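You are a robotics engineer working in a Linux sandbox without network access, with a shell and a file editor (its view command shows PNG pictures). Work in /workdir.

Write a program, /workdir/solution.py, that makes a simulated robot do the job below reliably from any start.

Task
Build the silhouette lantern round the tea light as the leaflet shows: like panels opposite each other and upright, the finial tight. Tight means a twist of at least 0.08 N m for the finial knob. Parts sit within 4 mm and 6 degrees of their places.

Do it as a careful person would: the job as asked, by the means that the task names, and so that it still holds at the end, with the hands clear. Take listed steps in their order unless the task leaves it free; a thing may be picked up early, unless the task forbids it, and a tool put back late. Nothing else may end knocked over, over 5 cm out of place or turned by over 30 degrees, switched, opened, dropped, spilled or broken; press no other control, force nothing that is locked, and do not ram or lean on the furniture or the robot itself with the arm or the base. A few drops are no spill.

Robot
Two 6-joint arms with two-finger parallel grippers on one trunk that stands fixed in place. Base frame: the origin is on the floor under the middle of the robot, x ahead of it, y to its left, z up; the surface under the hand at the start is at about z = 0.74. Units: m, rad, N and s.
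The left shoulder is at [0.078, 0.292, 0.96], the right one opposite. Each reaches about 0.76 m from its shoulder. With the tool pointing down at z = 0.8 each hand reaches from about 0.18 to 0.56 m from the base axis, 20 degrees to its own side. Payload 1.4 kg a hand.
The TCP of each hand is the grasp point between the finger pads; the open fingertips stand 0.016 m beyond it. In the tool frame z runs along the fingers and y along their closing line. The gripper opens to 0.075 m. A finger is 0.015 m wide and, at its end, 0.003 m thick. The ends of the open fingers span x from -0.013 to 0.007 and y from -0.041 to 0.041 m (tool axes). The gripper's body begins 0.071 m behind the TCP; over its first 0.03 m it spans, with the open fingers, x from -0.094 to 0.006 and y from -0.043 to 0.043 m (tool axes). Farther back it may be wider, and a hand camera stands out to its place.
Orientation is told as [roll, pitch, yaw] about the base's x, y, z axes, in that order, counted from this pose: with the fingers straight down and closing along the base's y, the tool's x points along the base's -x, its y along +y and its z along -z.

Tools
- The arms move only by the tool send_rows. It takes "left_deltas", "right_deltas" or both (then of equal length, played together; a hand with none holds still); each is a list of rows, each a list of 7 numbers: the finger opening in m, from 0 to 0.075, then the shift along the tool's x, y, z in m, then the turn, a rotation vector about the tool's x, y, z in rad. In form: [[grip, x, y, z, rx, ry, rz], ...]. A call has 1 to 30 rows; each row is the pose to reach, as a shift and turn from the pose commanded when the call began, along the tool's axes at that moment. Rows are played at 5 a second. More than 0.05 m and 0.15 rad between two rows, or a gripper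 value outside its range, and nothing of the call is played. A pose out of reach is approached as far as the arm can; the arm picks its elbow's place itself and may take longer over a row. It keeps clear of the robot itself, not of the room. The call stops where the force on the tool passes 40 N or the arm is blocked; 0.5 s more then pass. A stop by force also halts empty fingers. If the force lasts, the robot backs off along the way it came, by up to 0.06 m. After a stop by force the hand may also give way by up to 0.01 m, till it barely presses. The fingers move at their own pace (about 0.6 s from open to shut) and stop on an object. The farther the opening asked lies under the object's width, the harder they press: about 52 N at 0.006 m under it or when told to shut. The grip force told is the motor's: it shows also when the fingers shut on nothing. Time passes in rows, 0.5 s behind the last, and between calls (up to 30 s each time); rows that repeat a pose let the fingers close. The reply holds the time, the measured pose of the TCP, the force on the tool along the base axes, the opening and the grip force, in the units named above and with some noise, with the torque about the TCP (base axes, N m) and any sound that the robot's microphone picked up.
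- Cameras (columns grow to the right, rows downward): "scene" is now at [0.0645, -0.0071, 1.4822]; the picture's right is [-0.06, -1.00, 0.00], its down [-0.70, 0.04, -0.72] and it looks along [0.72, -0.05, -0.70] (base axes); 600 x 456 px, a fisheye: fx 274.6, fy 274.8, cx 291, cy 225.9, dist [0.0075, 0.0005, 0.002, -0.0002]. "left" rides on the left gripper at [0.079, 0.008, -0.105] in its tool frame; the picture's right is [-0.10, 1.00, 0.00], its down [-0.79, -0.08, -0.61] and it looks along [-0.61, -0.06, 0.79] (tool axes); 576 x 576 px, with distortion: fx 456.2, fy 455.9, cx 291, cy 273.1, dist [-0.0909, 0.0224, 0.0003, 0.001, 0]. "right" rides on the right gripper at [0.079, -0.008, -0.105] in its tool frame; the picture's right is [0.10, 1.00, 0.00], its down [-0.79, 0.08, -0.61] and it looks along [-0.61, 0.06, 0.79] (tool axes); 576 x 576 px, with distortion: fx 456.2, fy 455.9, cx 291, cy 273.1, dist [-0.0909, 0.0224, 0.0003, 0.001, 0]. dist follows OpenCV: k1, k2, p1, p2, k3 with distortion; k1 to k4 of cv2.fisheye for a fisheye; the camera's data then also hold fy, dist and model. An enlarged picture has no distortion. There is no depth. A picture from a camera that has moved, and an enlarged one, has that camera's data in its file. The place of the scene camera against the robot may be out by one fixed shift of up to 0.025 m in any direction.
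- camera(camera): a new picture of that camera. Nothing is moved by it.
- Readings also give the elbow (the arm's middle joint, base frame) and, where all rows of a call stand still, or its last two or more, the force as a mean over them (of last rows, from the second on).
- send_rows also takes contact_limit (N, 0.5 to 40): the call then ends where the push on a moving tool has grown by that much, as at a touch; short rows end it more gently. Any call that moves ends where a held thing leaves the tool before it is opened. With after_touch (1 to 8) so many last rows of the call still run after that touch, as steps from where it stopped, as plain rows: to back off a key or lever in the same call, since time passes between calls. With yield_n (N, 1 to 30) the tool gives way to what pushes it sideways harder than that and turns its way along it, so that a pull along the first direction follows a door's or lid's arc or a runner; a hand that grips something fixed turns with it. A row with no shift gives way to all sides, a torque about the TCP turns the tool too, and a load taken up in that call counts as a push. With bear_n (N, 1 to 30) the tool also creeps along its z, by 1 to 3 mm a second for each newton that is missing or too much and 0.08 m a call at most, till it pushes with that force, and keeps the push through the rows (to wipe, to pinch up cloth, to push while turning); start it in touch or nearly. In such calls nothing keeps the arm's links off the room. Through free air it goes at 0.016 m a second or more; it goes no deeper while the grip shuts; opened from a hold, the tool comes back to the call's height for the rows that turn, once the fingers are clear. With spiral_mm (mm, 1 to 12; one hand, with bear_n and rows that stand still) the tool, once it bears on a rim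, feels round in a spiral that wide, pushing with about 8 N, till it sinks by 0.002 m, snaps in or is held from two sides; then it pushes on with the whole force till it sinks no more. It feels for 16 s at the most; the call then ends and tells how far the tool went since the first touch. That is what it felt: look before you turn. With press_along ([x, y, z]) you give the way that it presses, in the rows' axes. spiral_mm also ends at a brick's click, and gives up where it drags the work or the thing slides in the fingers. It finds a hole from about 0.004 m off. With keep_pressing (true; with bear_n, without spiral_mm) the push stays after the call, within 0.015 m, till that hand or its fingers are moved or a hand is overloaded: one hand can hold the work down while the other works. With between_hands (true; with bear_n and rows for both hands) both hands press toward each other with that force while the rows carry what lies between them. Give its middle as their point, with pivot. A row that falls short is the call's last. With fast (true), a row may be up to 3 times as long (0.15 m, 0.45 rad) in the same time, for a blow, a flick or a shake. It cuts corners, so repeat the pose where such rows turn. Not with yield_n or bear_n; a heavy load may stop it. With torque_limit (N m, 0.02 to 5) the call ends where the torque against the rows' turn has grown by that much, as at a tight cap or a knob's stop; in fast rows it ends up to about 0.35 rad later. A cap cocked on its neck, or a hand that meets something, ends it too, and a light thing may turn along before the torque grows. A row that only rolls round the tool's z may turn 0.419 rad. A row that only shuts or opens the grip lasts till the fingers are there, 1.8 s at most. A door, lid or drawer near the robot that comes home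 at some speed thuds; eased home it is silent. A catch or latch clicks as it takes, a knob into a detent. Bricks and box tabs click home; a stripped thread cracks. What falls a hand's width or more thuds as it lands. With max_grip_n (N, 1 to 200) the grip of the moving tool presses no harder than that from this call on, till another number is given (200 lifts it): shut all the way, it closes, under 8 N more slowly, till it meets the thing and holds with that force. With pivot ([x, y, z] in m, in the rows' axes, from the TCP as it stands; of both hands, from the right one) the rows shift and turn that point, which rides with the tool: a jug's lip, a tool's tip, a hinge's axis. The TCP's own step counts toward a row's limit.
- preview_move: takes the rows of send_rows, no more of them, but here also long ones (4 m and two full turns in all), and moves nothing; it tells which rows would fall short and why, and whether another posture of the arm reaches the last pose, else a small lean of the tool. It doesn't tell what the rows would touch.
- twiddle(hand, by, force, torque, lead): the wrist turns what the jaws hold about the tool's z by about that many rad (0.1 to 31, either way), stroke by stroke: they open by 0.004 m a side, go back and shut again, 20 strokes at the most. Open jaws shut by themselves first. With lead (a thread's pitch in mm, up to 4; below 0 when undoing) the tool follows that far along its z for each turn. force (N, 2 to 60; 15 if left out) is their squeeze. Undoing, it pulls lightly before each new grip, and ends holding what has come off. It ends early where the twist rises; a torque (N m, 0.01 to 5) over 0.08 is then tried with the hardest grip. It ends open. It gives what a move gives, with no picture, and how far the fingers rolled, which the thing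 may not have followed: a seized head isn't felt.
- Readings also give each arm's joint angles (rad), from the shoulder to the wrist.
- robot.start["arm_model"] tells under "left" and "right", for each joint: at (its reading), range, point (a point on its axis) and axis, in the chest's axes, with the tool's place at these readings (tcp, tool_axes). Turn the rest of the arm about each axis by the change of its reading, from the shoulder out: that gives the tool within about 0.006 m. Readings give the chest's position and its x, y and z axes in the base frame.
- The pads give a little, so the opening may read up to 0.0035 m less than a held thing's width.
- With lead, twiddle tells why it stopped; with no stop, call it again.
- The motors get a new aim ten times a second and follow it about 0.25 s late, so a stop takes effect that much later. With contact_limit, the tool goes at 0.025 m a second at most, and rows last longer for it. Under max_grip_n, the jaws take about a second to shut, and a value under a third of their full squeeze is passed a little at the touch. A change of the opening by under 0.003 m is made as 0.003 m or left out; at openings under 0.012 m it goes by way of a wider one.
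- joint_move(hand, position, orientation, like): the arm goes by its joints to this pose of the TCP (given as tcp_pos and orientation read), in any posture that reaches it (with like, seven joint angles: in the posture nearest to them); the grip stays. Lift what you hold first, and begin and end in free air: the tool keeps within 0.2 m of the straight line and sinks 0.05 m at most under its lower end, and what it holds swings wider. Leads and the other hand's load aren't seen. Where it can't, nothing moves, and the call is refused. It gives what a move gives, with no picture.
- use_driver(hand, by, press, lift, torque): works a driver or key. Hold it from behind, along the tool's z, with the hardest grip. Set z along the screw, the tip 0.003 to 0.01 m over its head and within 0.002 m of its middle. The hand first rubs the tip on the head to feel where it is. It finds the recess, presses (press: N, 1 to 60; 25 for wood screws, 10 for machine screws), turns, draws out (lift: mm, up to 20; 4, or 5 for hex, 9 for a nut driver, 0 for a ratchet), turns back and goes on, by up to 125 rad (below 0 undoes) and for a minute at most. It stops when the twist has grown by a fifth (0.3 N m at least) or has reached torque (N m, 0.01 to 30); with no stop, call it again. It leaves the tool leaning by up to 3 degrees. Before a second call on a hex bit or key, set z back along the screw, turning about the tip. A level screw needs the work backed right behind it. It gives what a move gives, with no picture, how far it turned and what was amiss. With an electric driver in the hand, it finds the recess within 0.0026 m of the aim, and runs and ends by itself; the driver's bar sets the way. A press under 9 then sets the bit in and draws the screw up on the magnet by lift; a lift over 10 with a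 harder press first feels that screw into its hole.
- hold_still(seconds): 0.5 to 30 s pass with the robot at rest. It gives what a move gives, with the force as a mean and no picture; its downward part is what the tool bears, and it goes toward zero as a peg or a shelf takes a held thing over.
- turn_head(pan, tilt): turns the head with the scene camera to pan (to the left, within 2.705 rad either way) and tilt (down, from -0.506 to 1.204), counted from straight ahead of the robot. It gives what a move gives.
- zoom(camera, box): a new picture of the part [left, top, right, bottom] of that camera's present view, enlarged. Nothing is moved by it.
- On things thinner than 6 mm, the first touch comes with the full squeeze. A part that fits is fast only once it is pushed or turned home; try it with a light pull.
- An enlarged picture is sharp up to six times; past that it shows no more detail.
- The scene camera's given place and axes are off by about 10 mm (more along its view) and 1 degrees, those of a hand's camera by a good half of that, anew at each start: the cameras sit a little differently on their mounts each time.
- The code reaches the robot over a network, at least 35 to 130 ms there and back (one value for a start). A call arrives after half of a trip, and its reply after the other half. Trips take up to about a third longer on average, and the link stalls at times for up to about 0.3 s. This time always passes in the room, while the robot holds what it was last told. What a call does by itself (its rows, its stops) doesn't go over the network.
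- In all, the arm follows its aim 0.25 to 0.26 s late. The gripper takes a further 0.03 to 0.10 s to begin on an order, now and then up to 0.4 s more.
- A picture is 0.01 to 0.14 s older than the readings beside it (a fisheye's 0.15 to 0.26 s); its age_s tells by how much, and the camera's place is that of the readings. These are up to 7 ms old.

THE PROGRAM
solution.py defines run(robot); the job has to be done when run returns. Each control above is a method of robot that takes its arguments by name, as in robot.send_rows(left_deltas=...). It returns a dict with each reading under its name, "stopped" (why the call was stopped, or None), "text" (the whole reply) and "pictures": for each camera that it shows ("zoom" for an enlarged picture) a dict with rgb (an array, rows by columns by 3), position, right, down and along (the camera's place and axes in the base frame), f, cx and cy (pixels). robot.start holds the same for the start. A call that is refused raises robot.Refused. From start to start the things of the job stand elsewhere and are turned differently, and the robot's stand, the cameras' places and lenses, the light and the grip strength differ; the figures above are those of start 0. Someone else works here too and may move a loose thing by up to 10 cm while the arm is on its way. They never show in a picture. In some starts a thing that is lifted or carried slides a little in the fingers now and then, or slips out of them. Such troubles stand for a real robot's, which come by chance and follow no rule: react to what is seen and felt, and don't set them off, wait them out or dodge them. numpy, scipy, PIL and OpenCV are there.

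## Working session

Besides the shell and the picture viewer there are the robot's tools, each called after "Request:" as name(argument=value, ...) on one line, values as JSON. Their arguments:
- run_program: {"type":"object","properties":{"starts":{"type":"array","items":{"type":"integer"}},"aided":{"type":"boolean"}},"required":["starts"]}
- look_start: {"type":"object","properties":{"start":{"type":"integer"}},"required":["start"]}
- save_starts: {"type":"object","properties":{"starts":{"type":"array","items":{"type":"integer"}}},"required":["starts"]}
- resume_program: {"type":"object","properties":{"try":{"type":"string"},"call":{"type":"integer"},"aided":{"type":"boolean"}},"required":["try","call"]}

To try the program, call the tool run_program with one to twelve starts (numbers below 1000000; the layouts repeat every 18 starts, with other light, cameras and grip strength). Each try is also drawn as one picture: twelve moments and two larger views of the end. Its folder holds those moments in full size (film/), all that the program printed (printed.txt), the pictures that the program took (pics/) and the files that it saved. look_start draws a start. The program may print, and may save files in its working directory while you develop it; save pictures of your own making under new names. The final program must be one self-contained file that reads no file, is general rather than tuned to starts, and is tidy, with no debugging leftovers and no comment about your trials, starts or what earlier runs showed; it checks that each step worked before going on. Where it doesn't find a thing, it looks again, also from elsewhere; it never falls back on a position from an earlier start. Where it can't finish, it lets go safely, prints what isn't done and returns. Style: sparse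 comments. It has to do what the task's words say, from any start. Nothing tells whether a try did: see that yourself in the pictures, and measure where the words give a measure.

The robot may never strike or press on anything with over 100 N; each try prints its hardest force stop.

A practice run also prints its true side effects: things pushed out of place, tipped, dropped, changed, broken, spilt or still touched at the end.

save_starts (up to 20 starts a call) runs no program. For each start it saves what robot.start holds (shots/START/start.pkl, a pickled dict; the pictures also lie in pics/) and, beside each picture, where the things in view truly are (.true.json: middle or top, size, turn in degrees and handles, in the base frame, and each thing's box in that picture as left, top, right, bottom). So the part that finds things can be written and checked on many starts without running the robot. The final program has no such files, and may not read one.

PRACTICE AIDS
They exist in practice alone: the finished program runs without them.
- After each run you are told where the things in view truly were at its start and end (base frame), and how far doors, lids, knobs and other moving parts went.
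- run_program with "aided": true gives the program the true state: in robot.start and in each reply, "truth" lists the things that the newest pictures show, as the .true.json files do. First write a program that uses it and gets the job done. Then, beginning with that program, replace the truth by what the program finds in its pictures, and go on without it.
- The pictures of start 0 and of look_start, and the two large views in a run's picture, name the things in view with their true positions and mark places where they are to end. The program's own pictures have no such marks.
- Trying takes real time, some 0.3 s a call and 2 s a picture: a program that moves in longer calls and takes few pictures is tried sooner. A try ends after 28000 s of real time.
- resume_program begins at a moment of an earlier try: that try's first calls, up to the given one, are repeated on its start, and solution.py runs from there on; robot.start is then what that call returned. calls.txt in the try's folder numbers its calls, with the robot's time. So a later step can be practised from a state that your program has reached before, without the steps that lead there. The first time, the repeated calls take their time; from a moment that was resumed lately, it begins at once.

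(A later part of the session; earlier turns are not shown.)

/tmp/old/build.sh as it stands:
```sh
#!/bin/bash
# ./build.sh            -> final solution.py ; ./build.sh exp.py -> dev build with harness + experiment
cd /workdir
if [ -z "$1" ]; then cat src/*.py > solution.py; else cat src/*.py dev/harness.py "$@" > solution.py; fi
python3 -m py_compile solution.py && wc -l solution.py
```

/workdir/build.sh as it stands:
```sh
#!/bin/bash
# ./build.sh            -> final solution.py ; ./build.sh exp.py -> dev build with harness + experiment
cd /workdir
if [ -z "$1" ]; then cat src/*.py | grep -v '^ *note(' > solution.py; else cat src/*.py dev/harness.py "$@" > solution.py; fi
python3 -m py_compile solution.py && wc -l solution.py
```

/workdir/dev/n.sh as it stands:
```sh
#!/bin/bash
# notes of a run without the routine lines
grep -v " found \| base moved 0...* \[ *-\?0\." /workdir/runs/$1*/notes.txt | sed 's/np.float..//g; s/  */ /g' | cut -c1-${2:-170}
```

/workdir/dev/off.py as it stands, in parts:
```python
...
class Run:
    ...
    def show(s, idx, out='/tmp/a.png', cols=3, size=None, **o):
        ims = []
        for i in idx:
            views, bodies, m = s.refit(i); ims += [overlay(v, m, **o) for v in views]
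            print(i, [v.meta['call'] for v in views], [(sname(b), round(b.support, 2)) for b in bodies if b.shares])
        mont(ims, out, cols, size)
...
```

```bash
cd /workdir; dev/n.sh 038_start124 150 | sed -n '/checkpoint 3 /,/checkpoint 4 /p' | grep -v "base moved\|ends" | head -48; cat > /tmp/t.py <<'EOF'
from dev.off import *
r=Run('038_start124')
r.show([79,83,84,85,90],'/tmp/a.png',cols=4,size=430)
EOF
PYTHONPATH=/workdir OMP_NUM_THREADS=1 python3 /tmp/t.py
```

```text
## checkpoint 3 call 164 t 323.4
 167 f76 spot post 0.88 [-3.8 -0.5 0.3 2.6 -0.3 -0.1]
 173 f76 take left 20.0 [ 2. 0. -0.6 -0.9 8.1 -0.4] 0.0115
 [call 177 send_rows] stopped in row 11 (left hand): the held thing left the tool; the commanded pose is now the measured one | stopped in row 11 (lef
 177 f76 TROUBLE the post has slipped out of the fingers
## checkpoint 3+ call 195 t 369.4
 207 f76 tumbled post 0.56 [431.7 71. 749.5] 0.0486
 216 f80 examined post [(0.6), (0.61)] [-74.4 65.8 -31.3] -0.0093
 222 f84 examined post [(0.59), (0.6)] [ 17.8 121.8 -29.6] -0.0103
 225 f86 spot post 0.56 [ -6.2 -3.1 9.6 21.9 1.2 -48.7]
 229 f86 take left 0.0 [-0.7 0.4 12.8 2.2 -0.8 0.4] 0.0294
 231 f86 TROUBLE the fingers don't get hold of the post
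## checkpoint 3++ call 245 t 483.2
 256 f86 tumbled post 0.56 [430.4 70.7 751.1] 0.0498
 265 f90 examined post [(0.68), (0.81)] [-74. 69.1 -31.7] -0.0189
 268 f91 spot post 0.78 [-3.9 -1. 4.5 -9.1 6.1 -4.3]
 272 f91 take left 0.0 [ 5.5 -0.6 9.5 -1.1 7.5 -10.6] 0.0298
 274 f91 TROUBLE the fingers don't get hold of the post
## checkpoint 3+++ call 288 t 581.3
 299 f91 tumbled post 0.55 [430. 70.7 751.3] 0.0461
 308 f95 examined post [(0.74), (0.58)] [-74.9 65.7 -27.8] -0.0176
 314 f99 examined post [(0.62), (0.63)] [ 20.4 119.5 -36.9] -0.0593
 319 f100 spot post 0.87 [-11.3 -8.9 -16.6 32.3 -41.8 -77.7]
 323 f100 take right 0.0 [21.1 -3.4 17.8 3.9 27.9 -0.4] 0.0301
 325 f100 TROUBLE the fingers don't get hold of the post
## checkpoint 3++++ call 341 t 708.7
 353 f100 tumbled post 0.58 [430.3 73.5 750.5] -0.0133
 362 f104 examined post [(0.72), (0.61)] [-73.7 68.9 -27.7] -0.0131
 368 f108 examined post [(0.63), (0.69)] [-74.7 64.4 -28.2] 0.0072
 371 f110 spot post 0.46 [ -0.9 0.6 3.4 7.2 -42.9 2.6]
 376 f110 take left 0.0 [ 0.4 1.3 6.3 -7.7 -3.5 0.5] 0.0118
 378 f111 spot post 0.96 [ 0. 8.2 -0.3 -15.9 0.6 -0.4]
 378 f111 meeting 9.92 [[ 0.1 -0.9 -0.4]
 [ 0.3 0.1 1. ]]
 380 f112 spot post 0.96 [ 0. -0.5 -0.8 34.3 -0.8 -2. ]
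 383 f113 meet 0.8 [ 2. 1.2 -1.5 1.2 -4.2 -1.9]
 385 f114 meet 0.91 [-0.3 1.3 -1.3 1.1 0.9 -1.9]
 389 f114 take right 0.0 [-0.8 0.7 -0.1 -0.1 -1.5 -1.5] 0.0115
 396 f115 watch 105 0.24 0.94
 402 f121 line up [-0.41 0.68 -0.95] [0.5 2.3 7.9] 0.95
 408 f124 fit_post [-0.2 -0.1 -2.4] [175.4 179.8 0.2] 0.87
 412 f127 fit_post [ -0.1 0.2 -19.7] [-0.3 5.9 -1.3] 0.89
 417 f130 confirm post 0.88 [ 0.1 -0.1 0.2 0.4 -2.6 -0. ]
## checkpoint 4 call 417 t 884.3
79 [211, 216] [('POST', np.float64(0.61))]
83 [219, 222] [('POST', np.float64(0.6))]
84 [225] [('POST', np.float64(0.51))]
85 [225] [('POST', np.float64(0.56))]
90 [268] [('POST', np.float64(0.78))]
```

View /tmp/a.png

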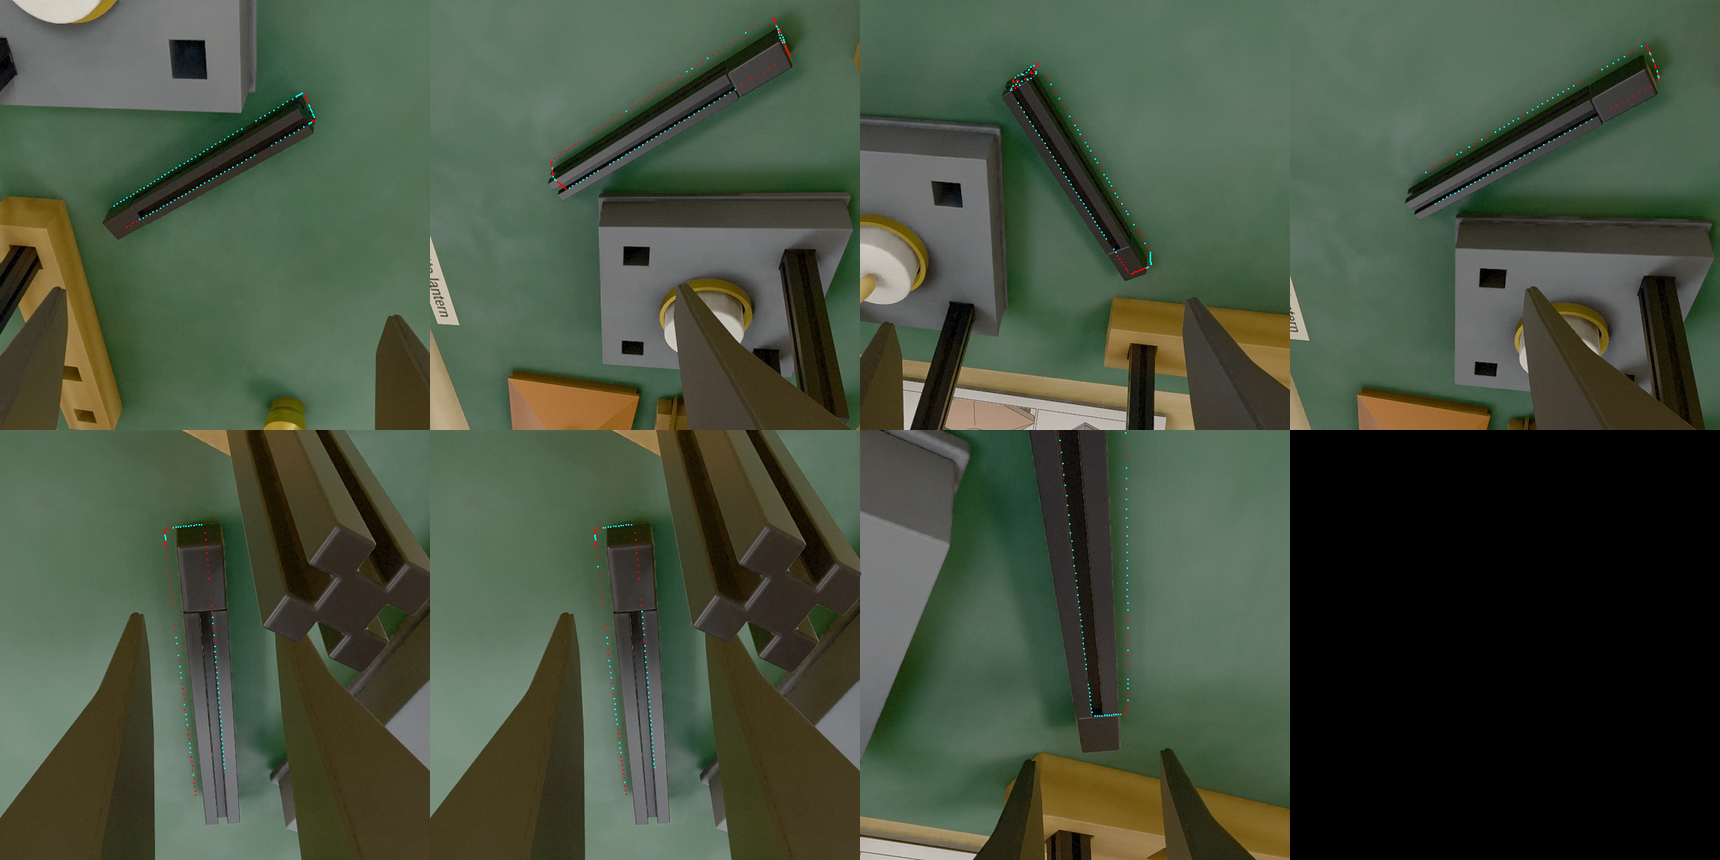

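```bash
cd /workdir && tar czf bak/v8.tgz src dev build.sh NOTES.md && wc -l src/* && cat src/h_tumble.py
```

```text
    99 src/a_geom.py
    74 src/b_shape.py
   252 src/c_vision.py
   122 src/d_models.py
   264 src/e_arm.py
   139 src/f_room.py
   141 src/g_parts.py
   275 src/h_bench.py
   248 src/h_survey.py
   186 src/h_tumble.py
   222 src/i_carry.py
   356 src/i_fit.py
    89 src/j_run.py
  2467 total


# ---------------------------------------------------------------- finding parts that have fallen

def colour_odds(view, shape, known):
    """Where a shape's colour shows; in doubt where a known body may hide it."""
    tall = [b for b in known if b.shape not in (BASE, RACK, HOLDER)]
    shown = np.maximum(view.masks[FALLEN[shape][0]], 0.3 * covered(view, known))
    return np.where(ndi.binary_dilation(covered(view, tall), iterations=3), 0.2, shown)


def tumble(views, shape, known, spots):
    """The pose, of any tilt, at which a shape shows best near these spots of the first view, and its merit.
    Many guesses improve at random, and the worst give way to the best. A guess is a turn, a centre,
    and by how much the first and the last view disagree."""
    corners, rng = np.vstack(shape.pieces), np.random.default_rng()
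    middle, size = (corners.min(0) + corners.max(0)) / 2, np.ptp(corners, axis=0)
    look, ways = FALLEN[shape], [view.eye.world()[:3, 3] - spots.mean(0) for view in views]
    masks, apart = [colour_odds(view, shape, known) for view in views], np.cross(unit(ways[0]), unit(ways[-1])) / 2
    E = outline(corners, DARK * shape.black, step=5 * MM) if shape in (FINIAL, POST) else shape.edges[::2]

    def rated(R, x, soft):
        poses = np.tile(np.eye(4), (len(x), 1, 1))
        poses[:, :3, :3], poses[:, :3, 3] = R, x[:, :3] - R @ middle
        height = (corners @ R[:, 2].T).min(0) + poses[:, 2, 3] - TABLE_TOP
        odds = np.minimum(height, 0) / 0.01 - (x[:, 2] - BOARD_TOP) / 0.25 - (x[:, 3] / 0.025) ** 2 + 0.08 * R[:, 2, 2] ** 3
        merit, edges = np.exp(odds), []
        for view, mask, way, side in zip(views, masks, ways, (1, -1)):
            shifted = poses.copy()
            shifted[:, :3, 3] += side * x[:, 3:] * apart
            share = colour_share(view, mask, look, look[1] @ R.transpose(0, 2, 1) + shifted[:, None, :3, 3])
            facing = np.minimum(np.linalg.norm(unit(way) @ R * size.min() / size, axis=1) + 0.15, 1)
            merit *= ((0.1 + share) * facing) ** (1 / len(views))
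            blur = round(soft * MM * view.f / np.linalg.norm(way) + 0.2)
            edges.append(outline_scores(view, E, shifted, blur) if soft else 1)
        return R, x, poses, merit * np.mean(edges, 0)

    count = 30000
    centres = spots[rng.integers(len(spots), size=count)]
    rays = views[0].eye.world()[:3, 3] - centres
    centres += rays / rays[:, 2:] * (rng.random((count, 1)) ** 2 * 0.14 - 0.015) + rng.normal(size=(count, 3)) * size.max() / 6
    R = Rotation.from_quat(rng.normal(size=(count, 4)) * np.where(rng.random((count, 1)) < 0.2, [0.1, 0.1, 1, 1], 1))
    R, x, poses, merit = rated(R.as_matrix(), np.c_[centres, np.zeros(count)], 0)
    for soft, count in ((0, 600), (2.5, 300), (2.5, 100), (1.3, 40), (0.6, 15)):
        keep = np.repeat(np.argsort(-merit)[:count], 600 // count)
        R, x, poses, merit = rated(R[keep], x[keep], soft)
        for _ in range(15):
            step = rng.normal(size=(600, 7)) * 10 ** rng.uniform(-1.2, 0, (600, 1)) * (rng.random((600, 7)) < 0.6)
            new = rated(R @ Rotation.from_rotvec(0.3 * step[:, 4:]).as_matrix(), x + 0.007 * step[:, :4], soft)
            better = new[3] > merit
            for old, value in zip((R, x, poses, merit), new):
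                old[better] = value[better]
    return poses[merit.argmax()], merit.max()


def search_fallen(view, body, area, known):
    """Like search, for a part that may lie in any way."""
    known = known + [Frame(area[1] @ pose(-8 * MM * EX), shape=LEAFLET), Frame(pose(0.07 * EX), shape=TRUNK)]
    uv = np.argwhere(ndi.binary_opening(colour_odds(view, body.shape, known) > 0.5, iterations=3))[:, ::-1]
    spots = ground(view, uv, BOARD_TOP + 0.01)
    spots = spots[within(area, spots)]
    if len(spots) < 40:
        return False
    body.T, merit = tumble([view], body.shape, known, spots)
    note("tumbled", body.name, merit, corners_of(body).mean(0) * 1000, body.T[2, 2])
    return merit > 0.2


def tenon_sign(views, post, bodies):
    """How plainly the post's grooves end where its foot is taken to be; middling if that is hidden."""
    signs = []
    for view in views:
        side = unit(np.cross(apply(inv(post.world()), view.eye.world()[:3, 3]), EZ))
        strips = np.linspace(-5, 5, 21)[:, None, None] * side + np.r_[5:15, 26:36][:, None] * EZ
        points = apply(post.world(), strips * MM)
        if in_sight(view, points.reshape(-1, 3), post, bodies).all():
            tones = view.colours(view.pixels(points)).mean(-1)
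            change = tones[:, 10:].mean(1) - tones[:, :10].mean(1)
            signs.append(np.abs(change - np.median(change)).mean() / np.median(tones))
    return min(signs, default=0.045)


def settle(views, part, bodies):
    """Decides what a part's outline leaves open: which end is its top, its figure, and its turn about its axis."""
    if part.shape in (POST, PANEL):
        ends, signs = [part.T, part.T @ pose(part.height * EZ, turn(np.pi * EY))], []
        for part.T in ends:
            signs.append(figure_of(views, part, bodies) if part.shape is PANEL else (tenon_sign(views, part, bodies), None))
        note("ends", signs)
        best = max((0, 1), key=lambda k: ends[k][2, 2] if abs(part.T[2, 2]) > 0.95 else signs[k][0])
        part.T, part.figure = ends[best], signs[best][1]
    part.lying = part.T[2, 2] < 0.7 and part.name in LYING
    if part.lying:
        up = part.T[2, :2] * [part.shape is not PANEL, 1]
        part.T = part.T @ pose(R=turn(np.arctan2(-up[0], up[1]) * EZ))


class Finder(Surveyor):
    def two_views(self, part):
        """Close pictures of a part from two sides."""
        point, views, ways = corners_of(part).mean(0), [], []
        points = point + (corners_of(part) - point)[::1 + len(corners_of(part)) // 16] * 1.2 + 3 * MM * EZ
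        places = [(self.unseen(arm, q, points, part), unit(point - apply(arm.tool(q), arm.eye.T[:3, 3])), arm, q)
                  for arm in self.arms for q in self.lookouts(arm, point, (0.23, 0.36))]
        for _ in range(min(5, len(places))):
            places.sort(key=lambda p: p[0] + abs(p[1][2] + 0.85) + 3 * sum(max(0, p[1] @ way - 0.75) for way in ways))
            _, way, arm, q = places.pop(0)
            with suppress(Failed):
                if not arm.load:
                    arm.set_grip(OPEN)
                self.go(arm, arm.tool(q))
                views.append(arm.view(point + box((-60, 60), (-60, 60), (-10, 20)), 0.015))
                self.locate(arm, views[-1], self.base, 0.005)
                views[-1].eye = Frame(arm.eye.world())
                ways.append(way)
            if len(views) == 2:
                return views
        raise Failed("no view of the " + part.name)

    def examine(self, part, known, again=True):
        """Finds how a part stands or lies; says whether it shows well. What shows only fairly is looked at again."""
        views, guess, found = self.two_views(part), part.T, []
        tumbled = tumble(views, part.shape, known, corners_of(part).mean(0, keepdims=True))[0]
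        eyes = [view.eye.T for view in views]
        for part.T, bonus in ((guess, 0.06 * part.stands), (tumbled, 0)):
            for view, T in zip(views, eyes):
                view.eye.T = T
            free = {view.eye: [2, 2, 0.5, 3, 3, 5] for view in views}
            free[part] = KINDS[part.name].slack if bonus else [3, 3, 3, 50, 50, 50]
            support = self.measure(views, free, 0.007 if bonus else 0.002)
            found.append((support + bonus, part.T, bonus > 0, [view.eye.T for view in views]))
        support, part.T, part.stands, eyes = max(found, key=lambda f: f[0])
        note("examined", part.name, [round(f[0], 2) for f in found], gap(self.base.T, part.T)[:3] * 1000, part.T[2, 2])
        if support < (0.75 if again else 0.55):
            if again and support > 0.35 and self.examine(part, known, False):
                return True
            part.T = guess
            return False
        for view, T in zip(views, eyes):
            view.eye.T = T
        settle(views, part, known)
        part.doubtful = False
        return True

    def sweep(self):
        """Pictures of the whole board: from the head, and then piece by piece from the hands."""
        yield self.overview()
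        for x, y in ((0.1, 0.22), (0.1, -0.22), (0.13, 0), (-0.1, 0.2), (-0.1, -0.2)):
            arm, point = self.arms[y < 0], apply(self.board.T, [x, y, 0])
            patch = point + box((-80, 0, 80), (-80, 0, 80), (20,))
            for q in sorted(self.lookouts(arm, point, (0.25, 0.4)), key=lambda q: self.unseen(arm, q, patch))[:1]:
                self.go(arm, arm.tool(q))
                view = arm.view(patch, 0.05)
                view.eye = Frame(arm.eye.world())
                yield view

    def gather(self, name):
        """Makes sure of all the parts of a kind: examines those in doubt and looks for those that are missing."""
        decoys = []

        def complete():
            for part in self.parts(name):
                if part.doubtful and not self.examine(part, [b for b in self.things if b in self.known() and b is not part]):
                    self.things.remove(part)
                    decoys.append(part)
            return len(self.parts(name)) == KINDS[name].count

        if complete():
            return
        for view in self.sweep():
            known = self.known()
            for find in (search, search_fallen, search_fallen):
                part = Part(name, np.eye(4), stands=find is search, doubtful=True)
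                if find(view, part, self.area, known + decoys + self.parts(name)):
                    self.things.append(part)
                    if complete():
                        return
        self.things += [part for part in decoys if part.stands][:KINDS[name].count - len(self.parts(name))]

    def loose(self, name, figure):
        """The parts of a kind that are yet to be fitted."""
        self.gather(name)
        found = [p for p in self.parts(name) if not p.fitted and p.figure == figure]
        if not found:
            raise Failed("the %s isn't to be seen" % name)
        return found
```

```bash
cd /workdir && cat src/b_shape.py src/c_vision.py src/d_models.py
```

```text
# ---------------------------------------------------------------- shapes

DARK = np.ones(3) / np.sqrt(3)
ANY = np.zeros(3)


def edge(a, b, face, out, behind=ANY, tint=ANY, step=3 * MM):
    """Samples of an edge: point, tangent, face normal, way off the face, a normal that has to
    look away from the camera, and the colour change met on leaving the face."""
    a, b = np.asarray(a, float), np.asarray(b, float)
    n = max(1, round(np.linalg.norm(b - a) / step))
    points = a + (b - a) * (0.05 + 0.9 * (np.arange(n)[:, None] + 0.5) / n)
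    return np.c_[points, np.tile(np.r_[unit(b - a), face, out, behind, tint], (n, 1))]


def outline(points, tint=ANY, folds=None, step=3 * MM):
    """The edges of a convex piece: its silhouette and, if a tint is given for them, its sharp folds."""
    hull = ConvexHull(points)
    normals, found = hull.equations[:, :3], []
    for i, corners in enumerate(hull.simplices):
        for k, j in enumerate(hull.neighbors[i]):
            cos = normals[i] @ normals[j]
            if cos < 0.9999:
                a, b = hull.points[np.delete(corners, k)]
                out = unit(normals[j] - cos * normals[i])
                found.append(edge(a, b, normals[i], out, normals[j], tint, step))
                if folds is not None and cos < 0.9 and tuple(normals[i, ::-1]) > tuple(normals[j, ::-1]):
                    found.append(edge(a, b, normals[i], out, -normals[j], folds, step))
    return np.vstack(found)


def square(centre, half, inward, tint, step):
    sign = -1 if inward else 1
    return np.vstack([edge(centre + half * (d - e), centre + half * (d + e), EZ, sign * d, ANY, tint, step)
                      for d, e in ((EX, EY), (EY, EX), (-EX, EY), (-EY, EX))])


def box(xs, ys, zs):
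    return np.array([[x, y, z] for x in xs for y in ys for z in zs]) * MM


def lathe(profile, n=36):
    a = np.arange(n) * 2 * np.pi / n
    return np.vstack([np.c_[r * np.cos(a), r * np.sin(a), np.full(n, z)] for r, z in profile]) * MM


class Shape:
    """Convex pieces, which hide and obstruct, and the edges that are looked for in pictures."""

    def __init__(self, pieces, edges=(), black=False):
        self.pieces, self.black = pieces, black
        self.planes = [np.unique(ConvexHull(p).equations.round(7), axis=0) for p in pieces]
        self.edges = np.vstack(edges) if len(edges) else np.zeros((0, 18))


class Frame:
    """A pose, in the world or on a parent; with a spread it is free to be fitted."""

    def __init__(self, T, spread=None, parent=None, shape=None):
        self.T, self.parent, self.shape = T, parent, shape
        self.spread = None if spread is None else np.asarray(spread, float) * MM
        self.support = 0.0

    def world(self):
        return self.T if self.parent is None else self.parent.world() @ self.T

    def chain(self):
        return [self] + (self.parent.chain() if self.parent else [])


def corners_of(body):
    return apply(body.world(), np.vstack(body.shape.pieces))


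# ---------------------------------------------------------------- model fitting in pictures

class View:
    def __init__(self, picture, eye=None):
        self.rgb, self.f = picture["rgb"], picture["f"]
        self.centre = np.array([picture["cx"], picture["cy"]])
        self.size = np.array(self.rgb.shape[1::-1])
        self.eye = eye or Frame(told_pose(picture))
        self.soft = self.smoothed(0.9)
        self.grain = float(np.median(np.abs(self.soft[:, 2:] - self.soft[:, :-2])))
        self.slopes = {}

    def smoothed(self, blur):
        return ndi.gaussian_filter(np.sqrt(self.rgb.astype(np.float32) + 4), (blur, blur, 0))

    def pixels(self, world):
        P = apply(inv(self.eye.world()), world)
        return P[..., :2] / np.maximum(P[..., 2:], 1e-3) * self.f + self.centre

    def rays(self, uv):
        uv = (np.asarray(uv, float) - self.centre) / self.f
        return unit(np.concatenate([uv, np.ones_like(uv[..., :1])], -1)) @ self.eye.world()[:3, :3].T

    def holds(self, uv, margin=5):
        return ((uv > margin) & (uv < self.size - 1 - margin)).all(-1)

    def colours(self, uv):
        at = [uv[..., 1], uv[..., 0]]
        return np.stack([ndi.map_coordinates(self.soft[..., k], at, order=1, mode="nearest") for k in range(3)], -1)

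    def slope(self, blur):
        if blur not in self.slopes:
            slopes = np.gradient(self.smoothed(blur) * 2.5 * blur, axis=(1, 0))
            self.slopes[blur] = np.stack([s.astype(np.float16) for s in slopes], -1)
        return self.slopes[blur]

    @cached_property
    def masks(self):
        r, g, b = np.moveaxis(self.soft ** 2, -1, 0)
        red, blue = r / g, b / g
        green = (red < 0.86) & (g > 24)
        level = np.median(g[green]) if green.mean() > 0.02 else 0.6 * np.median(g)
        plain, warm = (np.abs(red - 1.03) < 0.16) & (blue > 0.75), (red > 0.8) & (blue < 0.4)
        black = np.maximum(r, g) < 0.4 * level
        return {"green": green, "grey": plain & (g > 0.5 * level), "white": plain & (g > 1.3 * level), "black": black,
                "paper": plain & (g > 1.6 * level), "lit": ~black, "warm": warm, "copper": red > 1.6, "rosy": red > 1.3,
                "brass": warm & (np.abs(red - 1.32) < 0.3)}


def told_pose(picture):
    u, _, vt = np.linalg.svd(np.array([picture["right"], picture["down"], picture["along"]]).T)
    return pose(picture["position"], u @ vt)


def ray_hits(origin, points, body, swell):
    """For rays from origin (0) through points (1): where each first enters the body, else inf."""
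    back = inv(body.world())
    start = apply(back, origin)
    ways = apply(back, points) - start
    first = np.full(len(points), np.inf)
    for planes in body.shape.planes:
        height = planes[:, :3] @ start + planes[:, 3] - swell
        if (height < 0).all():
            continue
        rate = ways @ planes[:, :3].T
        t = -height / np.where(np.abs(rate) < 1e-12, 1e-12, rate)
        enter = np.where(rate < 0, t, 0).max(1)
        leave = np.where(rate >= 0, t, np.inf).min(1)
        first = np.where(enter < leave, np.minimum(first, enter), first)
    return first


def visible_edges(view, body, others):
    T, origin = body.world(), view.eye.world()[:3, 3]
    E = body.shape.edges
    towards = unit(apply(inv(T), origin) - E[:, :3])
    E = E[((E[:, 6:9] * towards).sum(1) > 0) & ((E[:, 12:15] * towards).sum(1) <= 0)]
    E = E[view.holds(view.pixels(apply(T, E[:, :3])))]
    points = apply(T, E[:, :3])
    keep = ray_hits(origin, points, body, -0.15 * MM) > 0.999
    for other in others:
        if other is not body:
            hit = ray_hits(origin, points, other, 0)
            keep &= np.isinf(hit) if body.shape.black and other.shape.black else hit > 0.997
    return E[keep]


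def projected(view, T, E):
    points = apply(T, E[:, :3])
    uv = view.pixels(points)
    along = unit(view.pixels(points + 1e-5 * E[:, 3:6] @ T[:3, :3].T) - uv)
    normal = np.c_[-along[:, 1], along[:, 0]]
    outward = view.pixels(points + 1e-5 * E[:, 9:12] @ T[:3, :3].T) - uv
    return uv, normal * np.where((normal * outward).sum(1) < 0, -1, 1)[:, None]


def contrast(change, tint):
    return np.where(tint.any(-1), (change * tint).sum(-1), np.linalg.norm(change, axis=-1))


def edge_score(view, uv, normal, tint, blur):
    """How well edges with these normals show at uv (any leading axes), from 0 to 1."""
    at = np.clip(np.rint(uv).astype(int), 0, view.size - 1)
    slope = view.slope(blur)[at[..., 1], at[..., 0]].astype(np.float32)
    across = contrast((slope * normal[..., None, :]).sum(-1), tint)
    along = np.linalg.norm(slope[..., 0] * normal[..., 1:] - slope[..., 1] * normal[..., :1], axis=-1)
    across = np.maximum(across - along, 0)
    return across / (across + 0.8) * view.holds(uv, 0)


def best_shift(view, uv, normal, tint, reach):
    shift, pick = np.zeros(2), slice(None, None, 1 + len(uv) // 160)
    while reach > 2:
        step = max(1, int(np.ceil(reach / 18)))
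        line = np.arange(-np.ceil(reach / step), np.ceil(reach / step) + 1) * step
        grid = np.stack(np.meshgrid(line, line), -1).reshape(-1, 2)
        score = edge_score(view, uv[pick] + shift + grid[:, None], normal[pick], tint[pick], 1 + (step > 1) + (step > 3))
        shift = shift + grid[np.argmax(score.mean(1) * (1 - 0.15 * (grid ** 2).sum(1) / reach ** 2))]
        reach = 1.5 * step
    return shift


def placed_edge_score(view, P, along, out, tint, blur):
    """The same for samples of edges that are given in the camera's axes."""
    xy = P[..., :2] / np.maximum(P[..., 2:], 1e-3)
    normal = unit(along[..., :2] - xy * along[..., 2:])[..., ::-1] * [-1, 1]
    normal *= np.sign((normal * (out[..., :2] - xy * out[..., 2:])).sum(-1, keepdims=True))
    return edge_score(view, xy * view.f + view.centre, normal, tint, blur)


def pose_scores(view, E, poses, blur):
    """The mean score of a body's visible edges at each of many like poses."""
    E, scores = E[::1 + len(E) // 150], []
    for T in np.array_split(inv(view.eye.world()) @ poses, 1 + len(poses) // 1500):
        P, along, out = (E[:, k:k + 3] @ T[:, :3, :3].transpose(0, 2, 1) for k in (0, 3, 9))
        scores.append(placed_edge_score(view, P + T[:, None, :3, 3], along, out, E[:, 15:], blur).mean(1))
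    return np.concatenate(scores)


def outline_scores(view, E, poses, blur):
    """The mean score of those edges that face the camera, at each of many poses that may be quite unlike."""
    T = inv(view.eye.world()) @ poses
    origins = np.linalg.inv(T)[:, :3, 3]
    face, behind = (origins @ N.T - (E[:, :3] * N).sum(1) for N in (E[:, 6:9], E[:, 12:15]))
    i, k = np.nonzero((face > 0) & (behind <= 0))
    P, along, out = (np.einsum("nij,nj->ni", T[i, :3, :3], E[k, c:c + 3]) for c in (0, 3, 9))
    scores = placed_edge_score(view, P + T[i, :3, 3], along, out, E[k, 15:], blur)
    return np.bincount(i, scores, len(T)) / (np.bincount(i, minlength=len(T)) + 8)


def grid(*lines):
    """Poses for all combinations of shifts along x, y, z and turns about them."""
    x = np.stack(np.meshgrid(*lines, indexing="ij"), -1).reshape(-1, 6)
    poses = np.tile(np.eye(4), (len(x), 1, 1))
    poses[:, :3, 3], poses[:, :3, :3] = x[:, :3], Rotation.from_rotvec(x[:, 3:]).as_matrix()
    return poses


def span(reach, step):
    return np.arange(-round(reach / step), round(reach / step) + 1) * step


def seek(views, body, bodies, poses, soft=0.6):
    """The one of these poses in the world at which the body's edges show best, and its score."""
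    total, count = np.zeros(len(poses)), 1e-9
    for view in views:
        E = visible_edges(view, body, bodies)
        if len(E) > 8:
            scale = view.f / np.linalg.norm(body.world()[:3, 3] - view.eye.world()[:3, 3])
            total += len(E) * pose_scores(view, E, poses, int(np.clip(soft * MM * scale + 0.5, 1, 3)))
            count += len(E)
    return poses[total.argmax()], total.max() / count


def find_edges(view, uv, normal, tint, reach):
    s = np.arange(-np.ceil(reach) - 1.5, np.ceil(reach) + 1.6, 0.5)
    along = np.c_[-normal[:, 1], normal[:, 0]][:, None]
    line = uv[:, None] + s[:, None] * normal[:, None]
    profile = sum(view.colours(line + k * along) for k in (-2.2, 0, 2.2)) / 3
    rise, s = contrast(profile[:, 4:] - profile[:, :-4], tint[:, None]), s[2:-2]
    a, b, c = rise[:, :-2], rise[:, 1:-1], rise[:, 2:]
    merit = np.where((b >= a) & (b >= c), b * np.exp(-0.5 * (s[1:-1] / reach) ** 2), -1)
    rows, i = np.arange(len(uv)), merit.argmax(1)
    a, b, c = a[rows, i], b[rows, i], c[rows, i]
    offset = s[1:-1][i] + 0.25 * (a - c) / np.minimum(a - 2 * b + c, -1e-6)
    floor = 0.06 + 3 * view.grain
    weight = np.clip(b / floor - 1, 0, 1) * (merit[rows, i] > 0)
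    return uv + np.clip(offset, s[0], s[-1])[:, None] * normal, weight


def fit(views, bodies, reach, pairs, stages=(1.0, 0.7, 0.45, 0.3, 0.3)):
    """Moves the free frames of the views and bodies till the bodies' edges lie on those of the
    pictures. reach (m) is how far a body may appear from where it is expected. Each body's
    support becomes the share of its visible edges that was found."""
    free = []
    for frame in [f for start in [v.eye for v in views] + bodies for f in start.chain()]:
        if frame.spread is not None and frame not in free:
            free.append(frame)
    priors = [f.T for f in free]
    matches = []
    for stage, width in enumerate(stages):
        matches = []
        for view, body in pairs:
            E = visible_edges(view, body, bodies)
            if len(E) < 4:
                continue
            T = body.world()
            scale = view.f / np.linalg.norm(apply(T, E[:, :3].mean(0)) - view.eye.world()[:3, 3])
            uv, normal = projected(view, T, E)
            if stage < 2:
                uv = uv + best_shift(view, uv, normal, E[:, 15:], reach * scale / (1 + 3 * stage))
            leash = max(1.5, width * (1.2 * MM + 0.15 * reach * (stage < 2)) * scale + 0.6)
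            found, weight = find_edges(view, uv, normal, E[:, 15:], leash)
            matches.append((view, body, E, found, normal, weight, leash, 0.4 + 0.12 * MM * scale))
        for _ in range(4):
            adjust(free, priors, matches)
    for body in bodies:
        body.shares = {}
    for view, body, E, found, normal, weight, _, noise in matches:
        miss = ((view.pixels(apply(body.world(), E[:, :3])) - found) * normal).sum(1)
        body.shares[view] = (((np.abs(miss) < 1.5 * noise) & (weight > 0.3)).sum(), len(E))
    for body in bodies:
        hits, total = np.sum([(0, 4), *body.shares.values()], 0)
        body.support = hits / total
    return matches


def adjust(free, priors, matches):
    if not free:
        return
    spread = np.concatenate([f.spread for f in free])
    H = np.diag(spread ** -2)
    g = np.concatenate([twist_of(inv(T) @ f.T) for T, f in zip(priors, free)]) / spread ** 2
    for view, body, E, found, normal, weight, leash, noise in matches:
        points, eye = apply(body.world(), E[:, :3]), view.eye.world()
        P = apply(inv(eye), points)
        miss = ((P[:, :2] / P[:, 2:] * view.f + view.centre - found) * normal).sum(1)
        pull = np.c_[normal, -(normal * P[:, :2]).sum(1) / P[:, 2]] * view.f / P[:, 2:] @ eye[:3, :3].T
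        J = np.zeros((len(E), len(spread)))
        for sign, start in ((1, body), (-1, view.eye)):
            for frame in start.chain():
                if frame in free:
                    F, k = frame.world(), 6 * free.index(frame)
                    J[:, k:k + 6] += sign * np.c_[pull @ F[:3, :3], np.cross(points - F[:3, 3], pull) @ F[:3, :3]]
        w = weight / (1 + (miss / (0.3 * leash)) ** 2) / noise ** 2
        H += J.T @ (J * w[:, None])
        g += J.T @ (w * miss)
    step = -np.linalg.solve(H, g)
    for k, frame in enumerate(free):
        frame.T = frame.T @ twist(step[6 * k:6 * k + 6])


# ---------------------------------------------------------------- the kit and the gripper (mm)

PAPER = unit(np.array([0.2, 0.3, 0.9]))
SOCKET = 36 * MM
BASE_HEIGHT = 26 * MM
TABLE_TOP, BOARD_TOP, BOARD_HALF = 0.74, 0.749, np.array([0.15, 0.33])
CORNERS = [np.array([a, b, 0]) * SOCKET for a, b in ((1, -1), (1, 1), (-1, -1), (-1, 1))]


def base_shape():
    a = np.arange(40) * np.pi / 20
    ring = [edge(r * MM * (d - 0.05 * e) + 6.2 * MM * EZ, r * MM * (d + 0.05 * e) + 6.2 * MM * EZ, EZ, s * d, s * d)
            for d, e in zip(np.c_[np.cos(a), np.sin(a), 0 * a], np.c_[-np.sin(a), np.cos(a), 0 * a])
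            for r, s in ((22.6, 1), (20.4, -1))]
    holes = [square(c, 6.25 * MM, True, -DARK, 2.2 * MM) for c in CORNERS]
    sides = outline(box((-54, 54), (-54, 54), (-18, -1)), ANY, ANY)
    edges = [square(ANY, 54 * MM, False, ANY, 4 * MM), sides[np.abs(sides[:, 5]) > 0.5], *holes, *ring]
    return Shape([box((-54, 54), (-54, 54), (-26, 0))], edges)


def post_shape():
    """Origin at the middle of its foot."""
    tenon, shaft = box((-5.7, 5.7), (-5.7, 5.7), (0, 20)), box((-5.85, 5.85), (-5.85, 5.85), (20, 108))
    E, F = outline(tenon, DARK, step=0.8 * MM), outline(shaft, DARK, step=2.5 * MM)
    edges = [E[E[:, 2] < 0.1 * MM], E[np.abs(E[:, 5]) > 0.5][::3], F[np.abs(F[:, 5]) > 0.5]]
    crown = np.array([[5.9, -5.9], [5.9, -1.7], [3.2, -1.7], [3.2, 1.7], [5.9, 1.7], [5.9, 5.9]])
    for k in range(4):
        line = np.c_[crown, np.full(6, 108)] * MM @ turn(k * 90 * DEG * EZ)
        edges += [edge(a, b, EZ, unit(np.cross(b - a, EZ)), step=1.4 * MM) for a, b in zip(line, line[1:])]
    return Shape([tenon, shaft], edges, black=True)


def panel_shape():
    """Origin at the middle of its lower edge, x along that edge."""
    plate = box((-32.5, 32.5), (-1.2, 1.2), (0, 86))
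    edges = [outline(plate, folds=ANY)]
    for side in (1, -1):
        window = box((-26.5, 26.5), (1.2 * side,), (6, 80))[[0, 1, 3, 2, 0]]
        for a, b in zip(window, window[1:]):
            inward = unit(window[:4].mean(0) - (a + b) / 2)
            edges.append(edge(a, b, side * EY, inward, inward, PAPER))
    return Shape([plate], edges)


def turned_shape(profiles):
    edges = []
    for profile in profiles:
        wide = max(profile)[0] > 5
        E = outline(lathe(profile, 36 if wide else 16), ANY, ANY, 2.5 * MM)
        crowded = wide & (np.hypot(E[:, 0], E[:, 1]) < 4 * MM) & (np.arctan2(E[:, 1], E[:, 0]) % (40 * DEG) > 10 * DEG)
        edges.append(E[~crowded])
    return Shape([lathe(p, 12) for p in profiles], edges)


def roof_shape():
    skirt = box((-46, 46), (-46, 46), (0, 7))
    hat = np.vstack([box((-48, 48), (-48, 48), (7, 9)), box((-14, 14), (-14, 14), (30,))])
    knob = turned_shape([[(13.9, 30), (13.9, 49)], [(2.9, 49), (2.9, 54), (2, 55)]])
    edges = np.vstack([outline(skirt, step=4 * MM), outline(hat, ANY, ANY, 4 * MM), knob.edges])
    hidden = np.isclose(edges[:, 2, None], np.array([30, 49]) * MM).any(1) & (edges[:, 8] < -0.5)
    return Shape([skirt, hat] + knob.pieces, [edges[~hidden]])


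def finger_shape(opening):
    edges = []
    for side in (1, -1):
        tip, kink, shoulder, nail, heel, back = (
            np.array([[4.5, 2.2, 14.9], [6.6, 6.3, -14.6], [7, 19.5, -46], [4.5, -0.6, 14.9], [-8.2, -0.6, 14.7],
                      [-34.6, 0.3, -18.9]]) * MM + opening / 2 * EY) * [1, side, 1]
        out = side * EY
        edges += [edge(tip, kink, EX, out, ANY, DARK), edge(kink, shoulder, EX, out, ANY, DARK),
                  edge(nail, tip, EX, EZ, ANY, DARK, 1.4 * MM), edge(nail, heel, -out, EZ, ANY, DARK),
                  edge(heel, back, -out, -EX, ANY, DARK)]
    return Shape([], edges)


@lru_cache(None)
def gripper_shape(opening):
    y = opening / 2 - 0.6
    pieces = [box((-94, 7), (-47, 47), (-101, -71)), box((-84, -14), (-30, 30), (-205, -101)),
              box((-14, 80), (-12, 12), (-135, -123)), box((79, 111), (-22, 22), (-145, -112))]
    for side in (1, -1):
        levels = [box(xs, (side * y, side * (y + t)), zs) for xs, t, zs in (
            ((-10, 6), 4, (16,)), ((-34, 7), 8, (-14.6,)), ((-62, 8), 20, (-42,)), ((-94, 8), 28, (-54, -72)))]
        pieces += [np.vstack(pair) for pair in zip(levels, levels[1:])]
    return Shape(pieces, black=True)


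BASE, POST, PANEL, ROOF = base_shape(), post_shape(), panel_shape(), roof_shape()
LIGHT = turned_shape([[(18, 0), (19, 1), (19, 18)], [(1.9, 18), (3.6, 23.5), (0.6, 35)]])
FINIAL = turned_shape([[(11, 0), (11, 8)], [(11, 8.2), (13, 12.3), (13, 21.3), (8.1, 28.3), (2.7, 31)]])
FINGERTIPS = box((-9, 5), (0,), (15.5,))
RACK = Shape([box((-15, 15), (-88, 88), (0, 24))])
HOLDER = Shape([box((-25, 25), (-8, 8), (0, 14))])
BOARD = Shape([box((-400, 400), (-700, 700), (-50, 0))])
LEAFLET = Shape([box((0, 100), (-220, 220), (0, 275))])
TRUNK = Shape([box((-200, 135), (-380, 380), (0, 855)), box((-200, 45), (-150, 150), (855, 1600))])
HOLES = Shape([box((-6.5, 6.5), (-6.5, 6.5), (-1, -0.1)) + c for c in CORNERS], black=True)

# Colours that tell where to look for a thing: the colour, points of the thing, and the share of them that is enough.
LOOKS = {
    BASE: [("grey", box((-50, -25, 25, 50), (-50, -25, 25, 50), (0,)), 1)],
    POST: [("black", box((-2.5, 2.5), (-2.5, 2.5), range(45, 108, 10)), 1),
           ("lit", box((0,), (-16, 16), (50, 70, 90)), 0.7), ("lit", box((-3, 3), (-3, 3), (122, 128)), 0.7)],
    PANEL: [("warm", np.r_[box((-29.5, 29.5), (0,), range(23, 84, 12)), box(range(-20, 21, 10), (0,), (83,))], 1),
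            ("white", box(range(-22, 23, 11), (0,), range(28, 78, 12)), 0.3)],
    ROOF: [("copper", box((-44, -22, 22, 44), (-44, -22, 22, 44), (9,)), 1)],
    LIGHT: [("white", lathe([(15, 4), (15, 16)], 10), 1)],
    FINIAL: [("brass", lathe([(8, 4), (10, 12), (10, 20)], 8), 0.85)],
}
FALLEN = {
    POST: ("black", box((-2.5, 2.5), (-2.5, 2.5), np.linspace(2, 106, 13)), 1),
    PANEL: ("paper", box((-23, -12, 12, 23), (0,), np.linspace(10, 76, 8)), 0.5),
    ROOF: ("rosy", np.r_[box((-44, 0, 44), (-44, 0, 44), (3,)), box((-25, 25), (-25, 25), (18,)), lathe([(11, 34), (11, 46)], 6)], 1),
    LIGHT: LOOKS[LIGHT][0],
    FINIAL: ("brass", lathe([(9, 2), (11, 12), (11, 21), (4, 28)], 8), 0.9),
}
# The right half of each panel's figure.
FIGURES = {"fir": [(0, 72), (13, 50), (7, 50), (18, 31), (11, 31), (23, 12), (0, 12)],
           "butterfly": [(0, 48), (11, 62), (26, 65), (26, 56), (17, 46), (8, 41), (17, 34), (22, 26), (18, 18), (9, 17), (0, 34)]}
```

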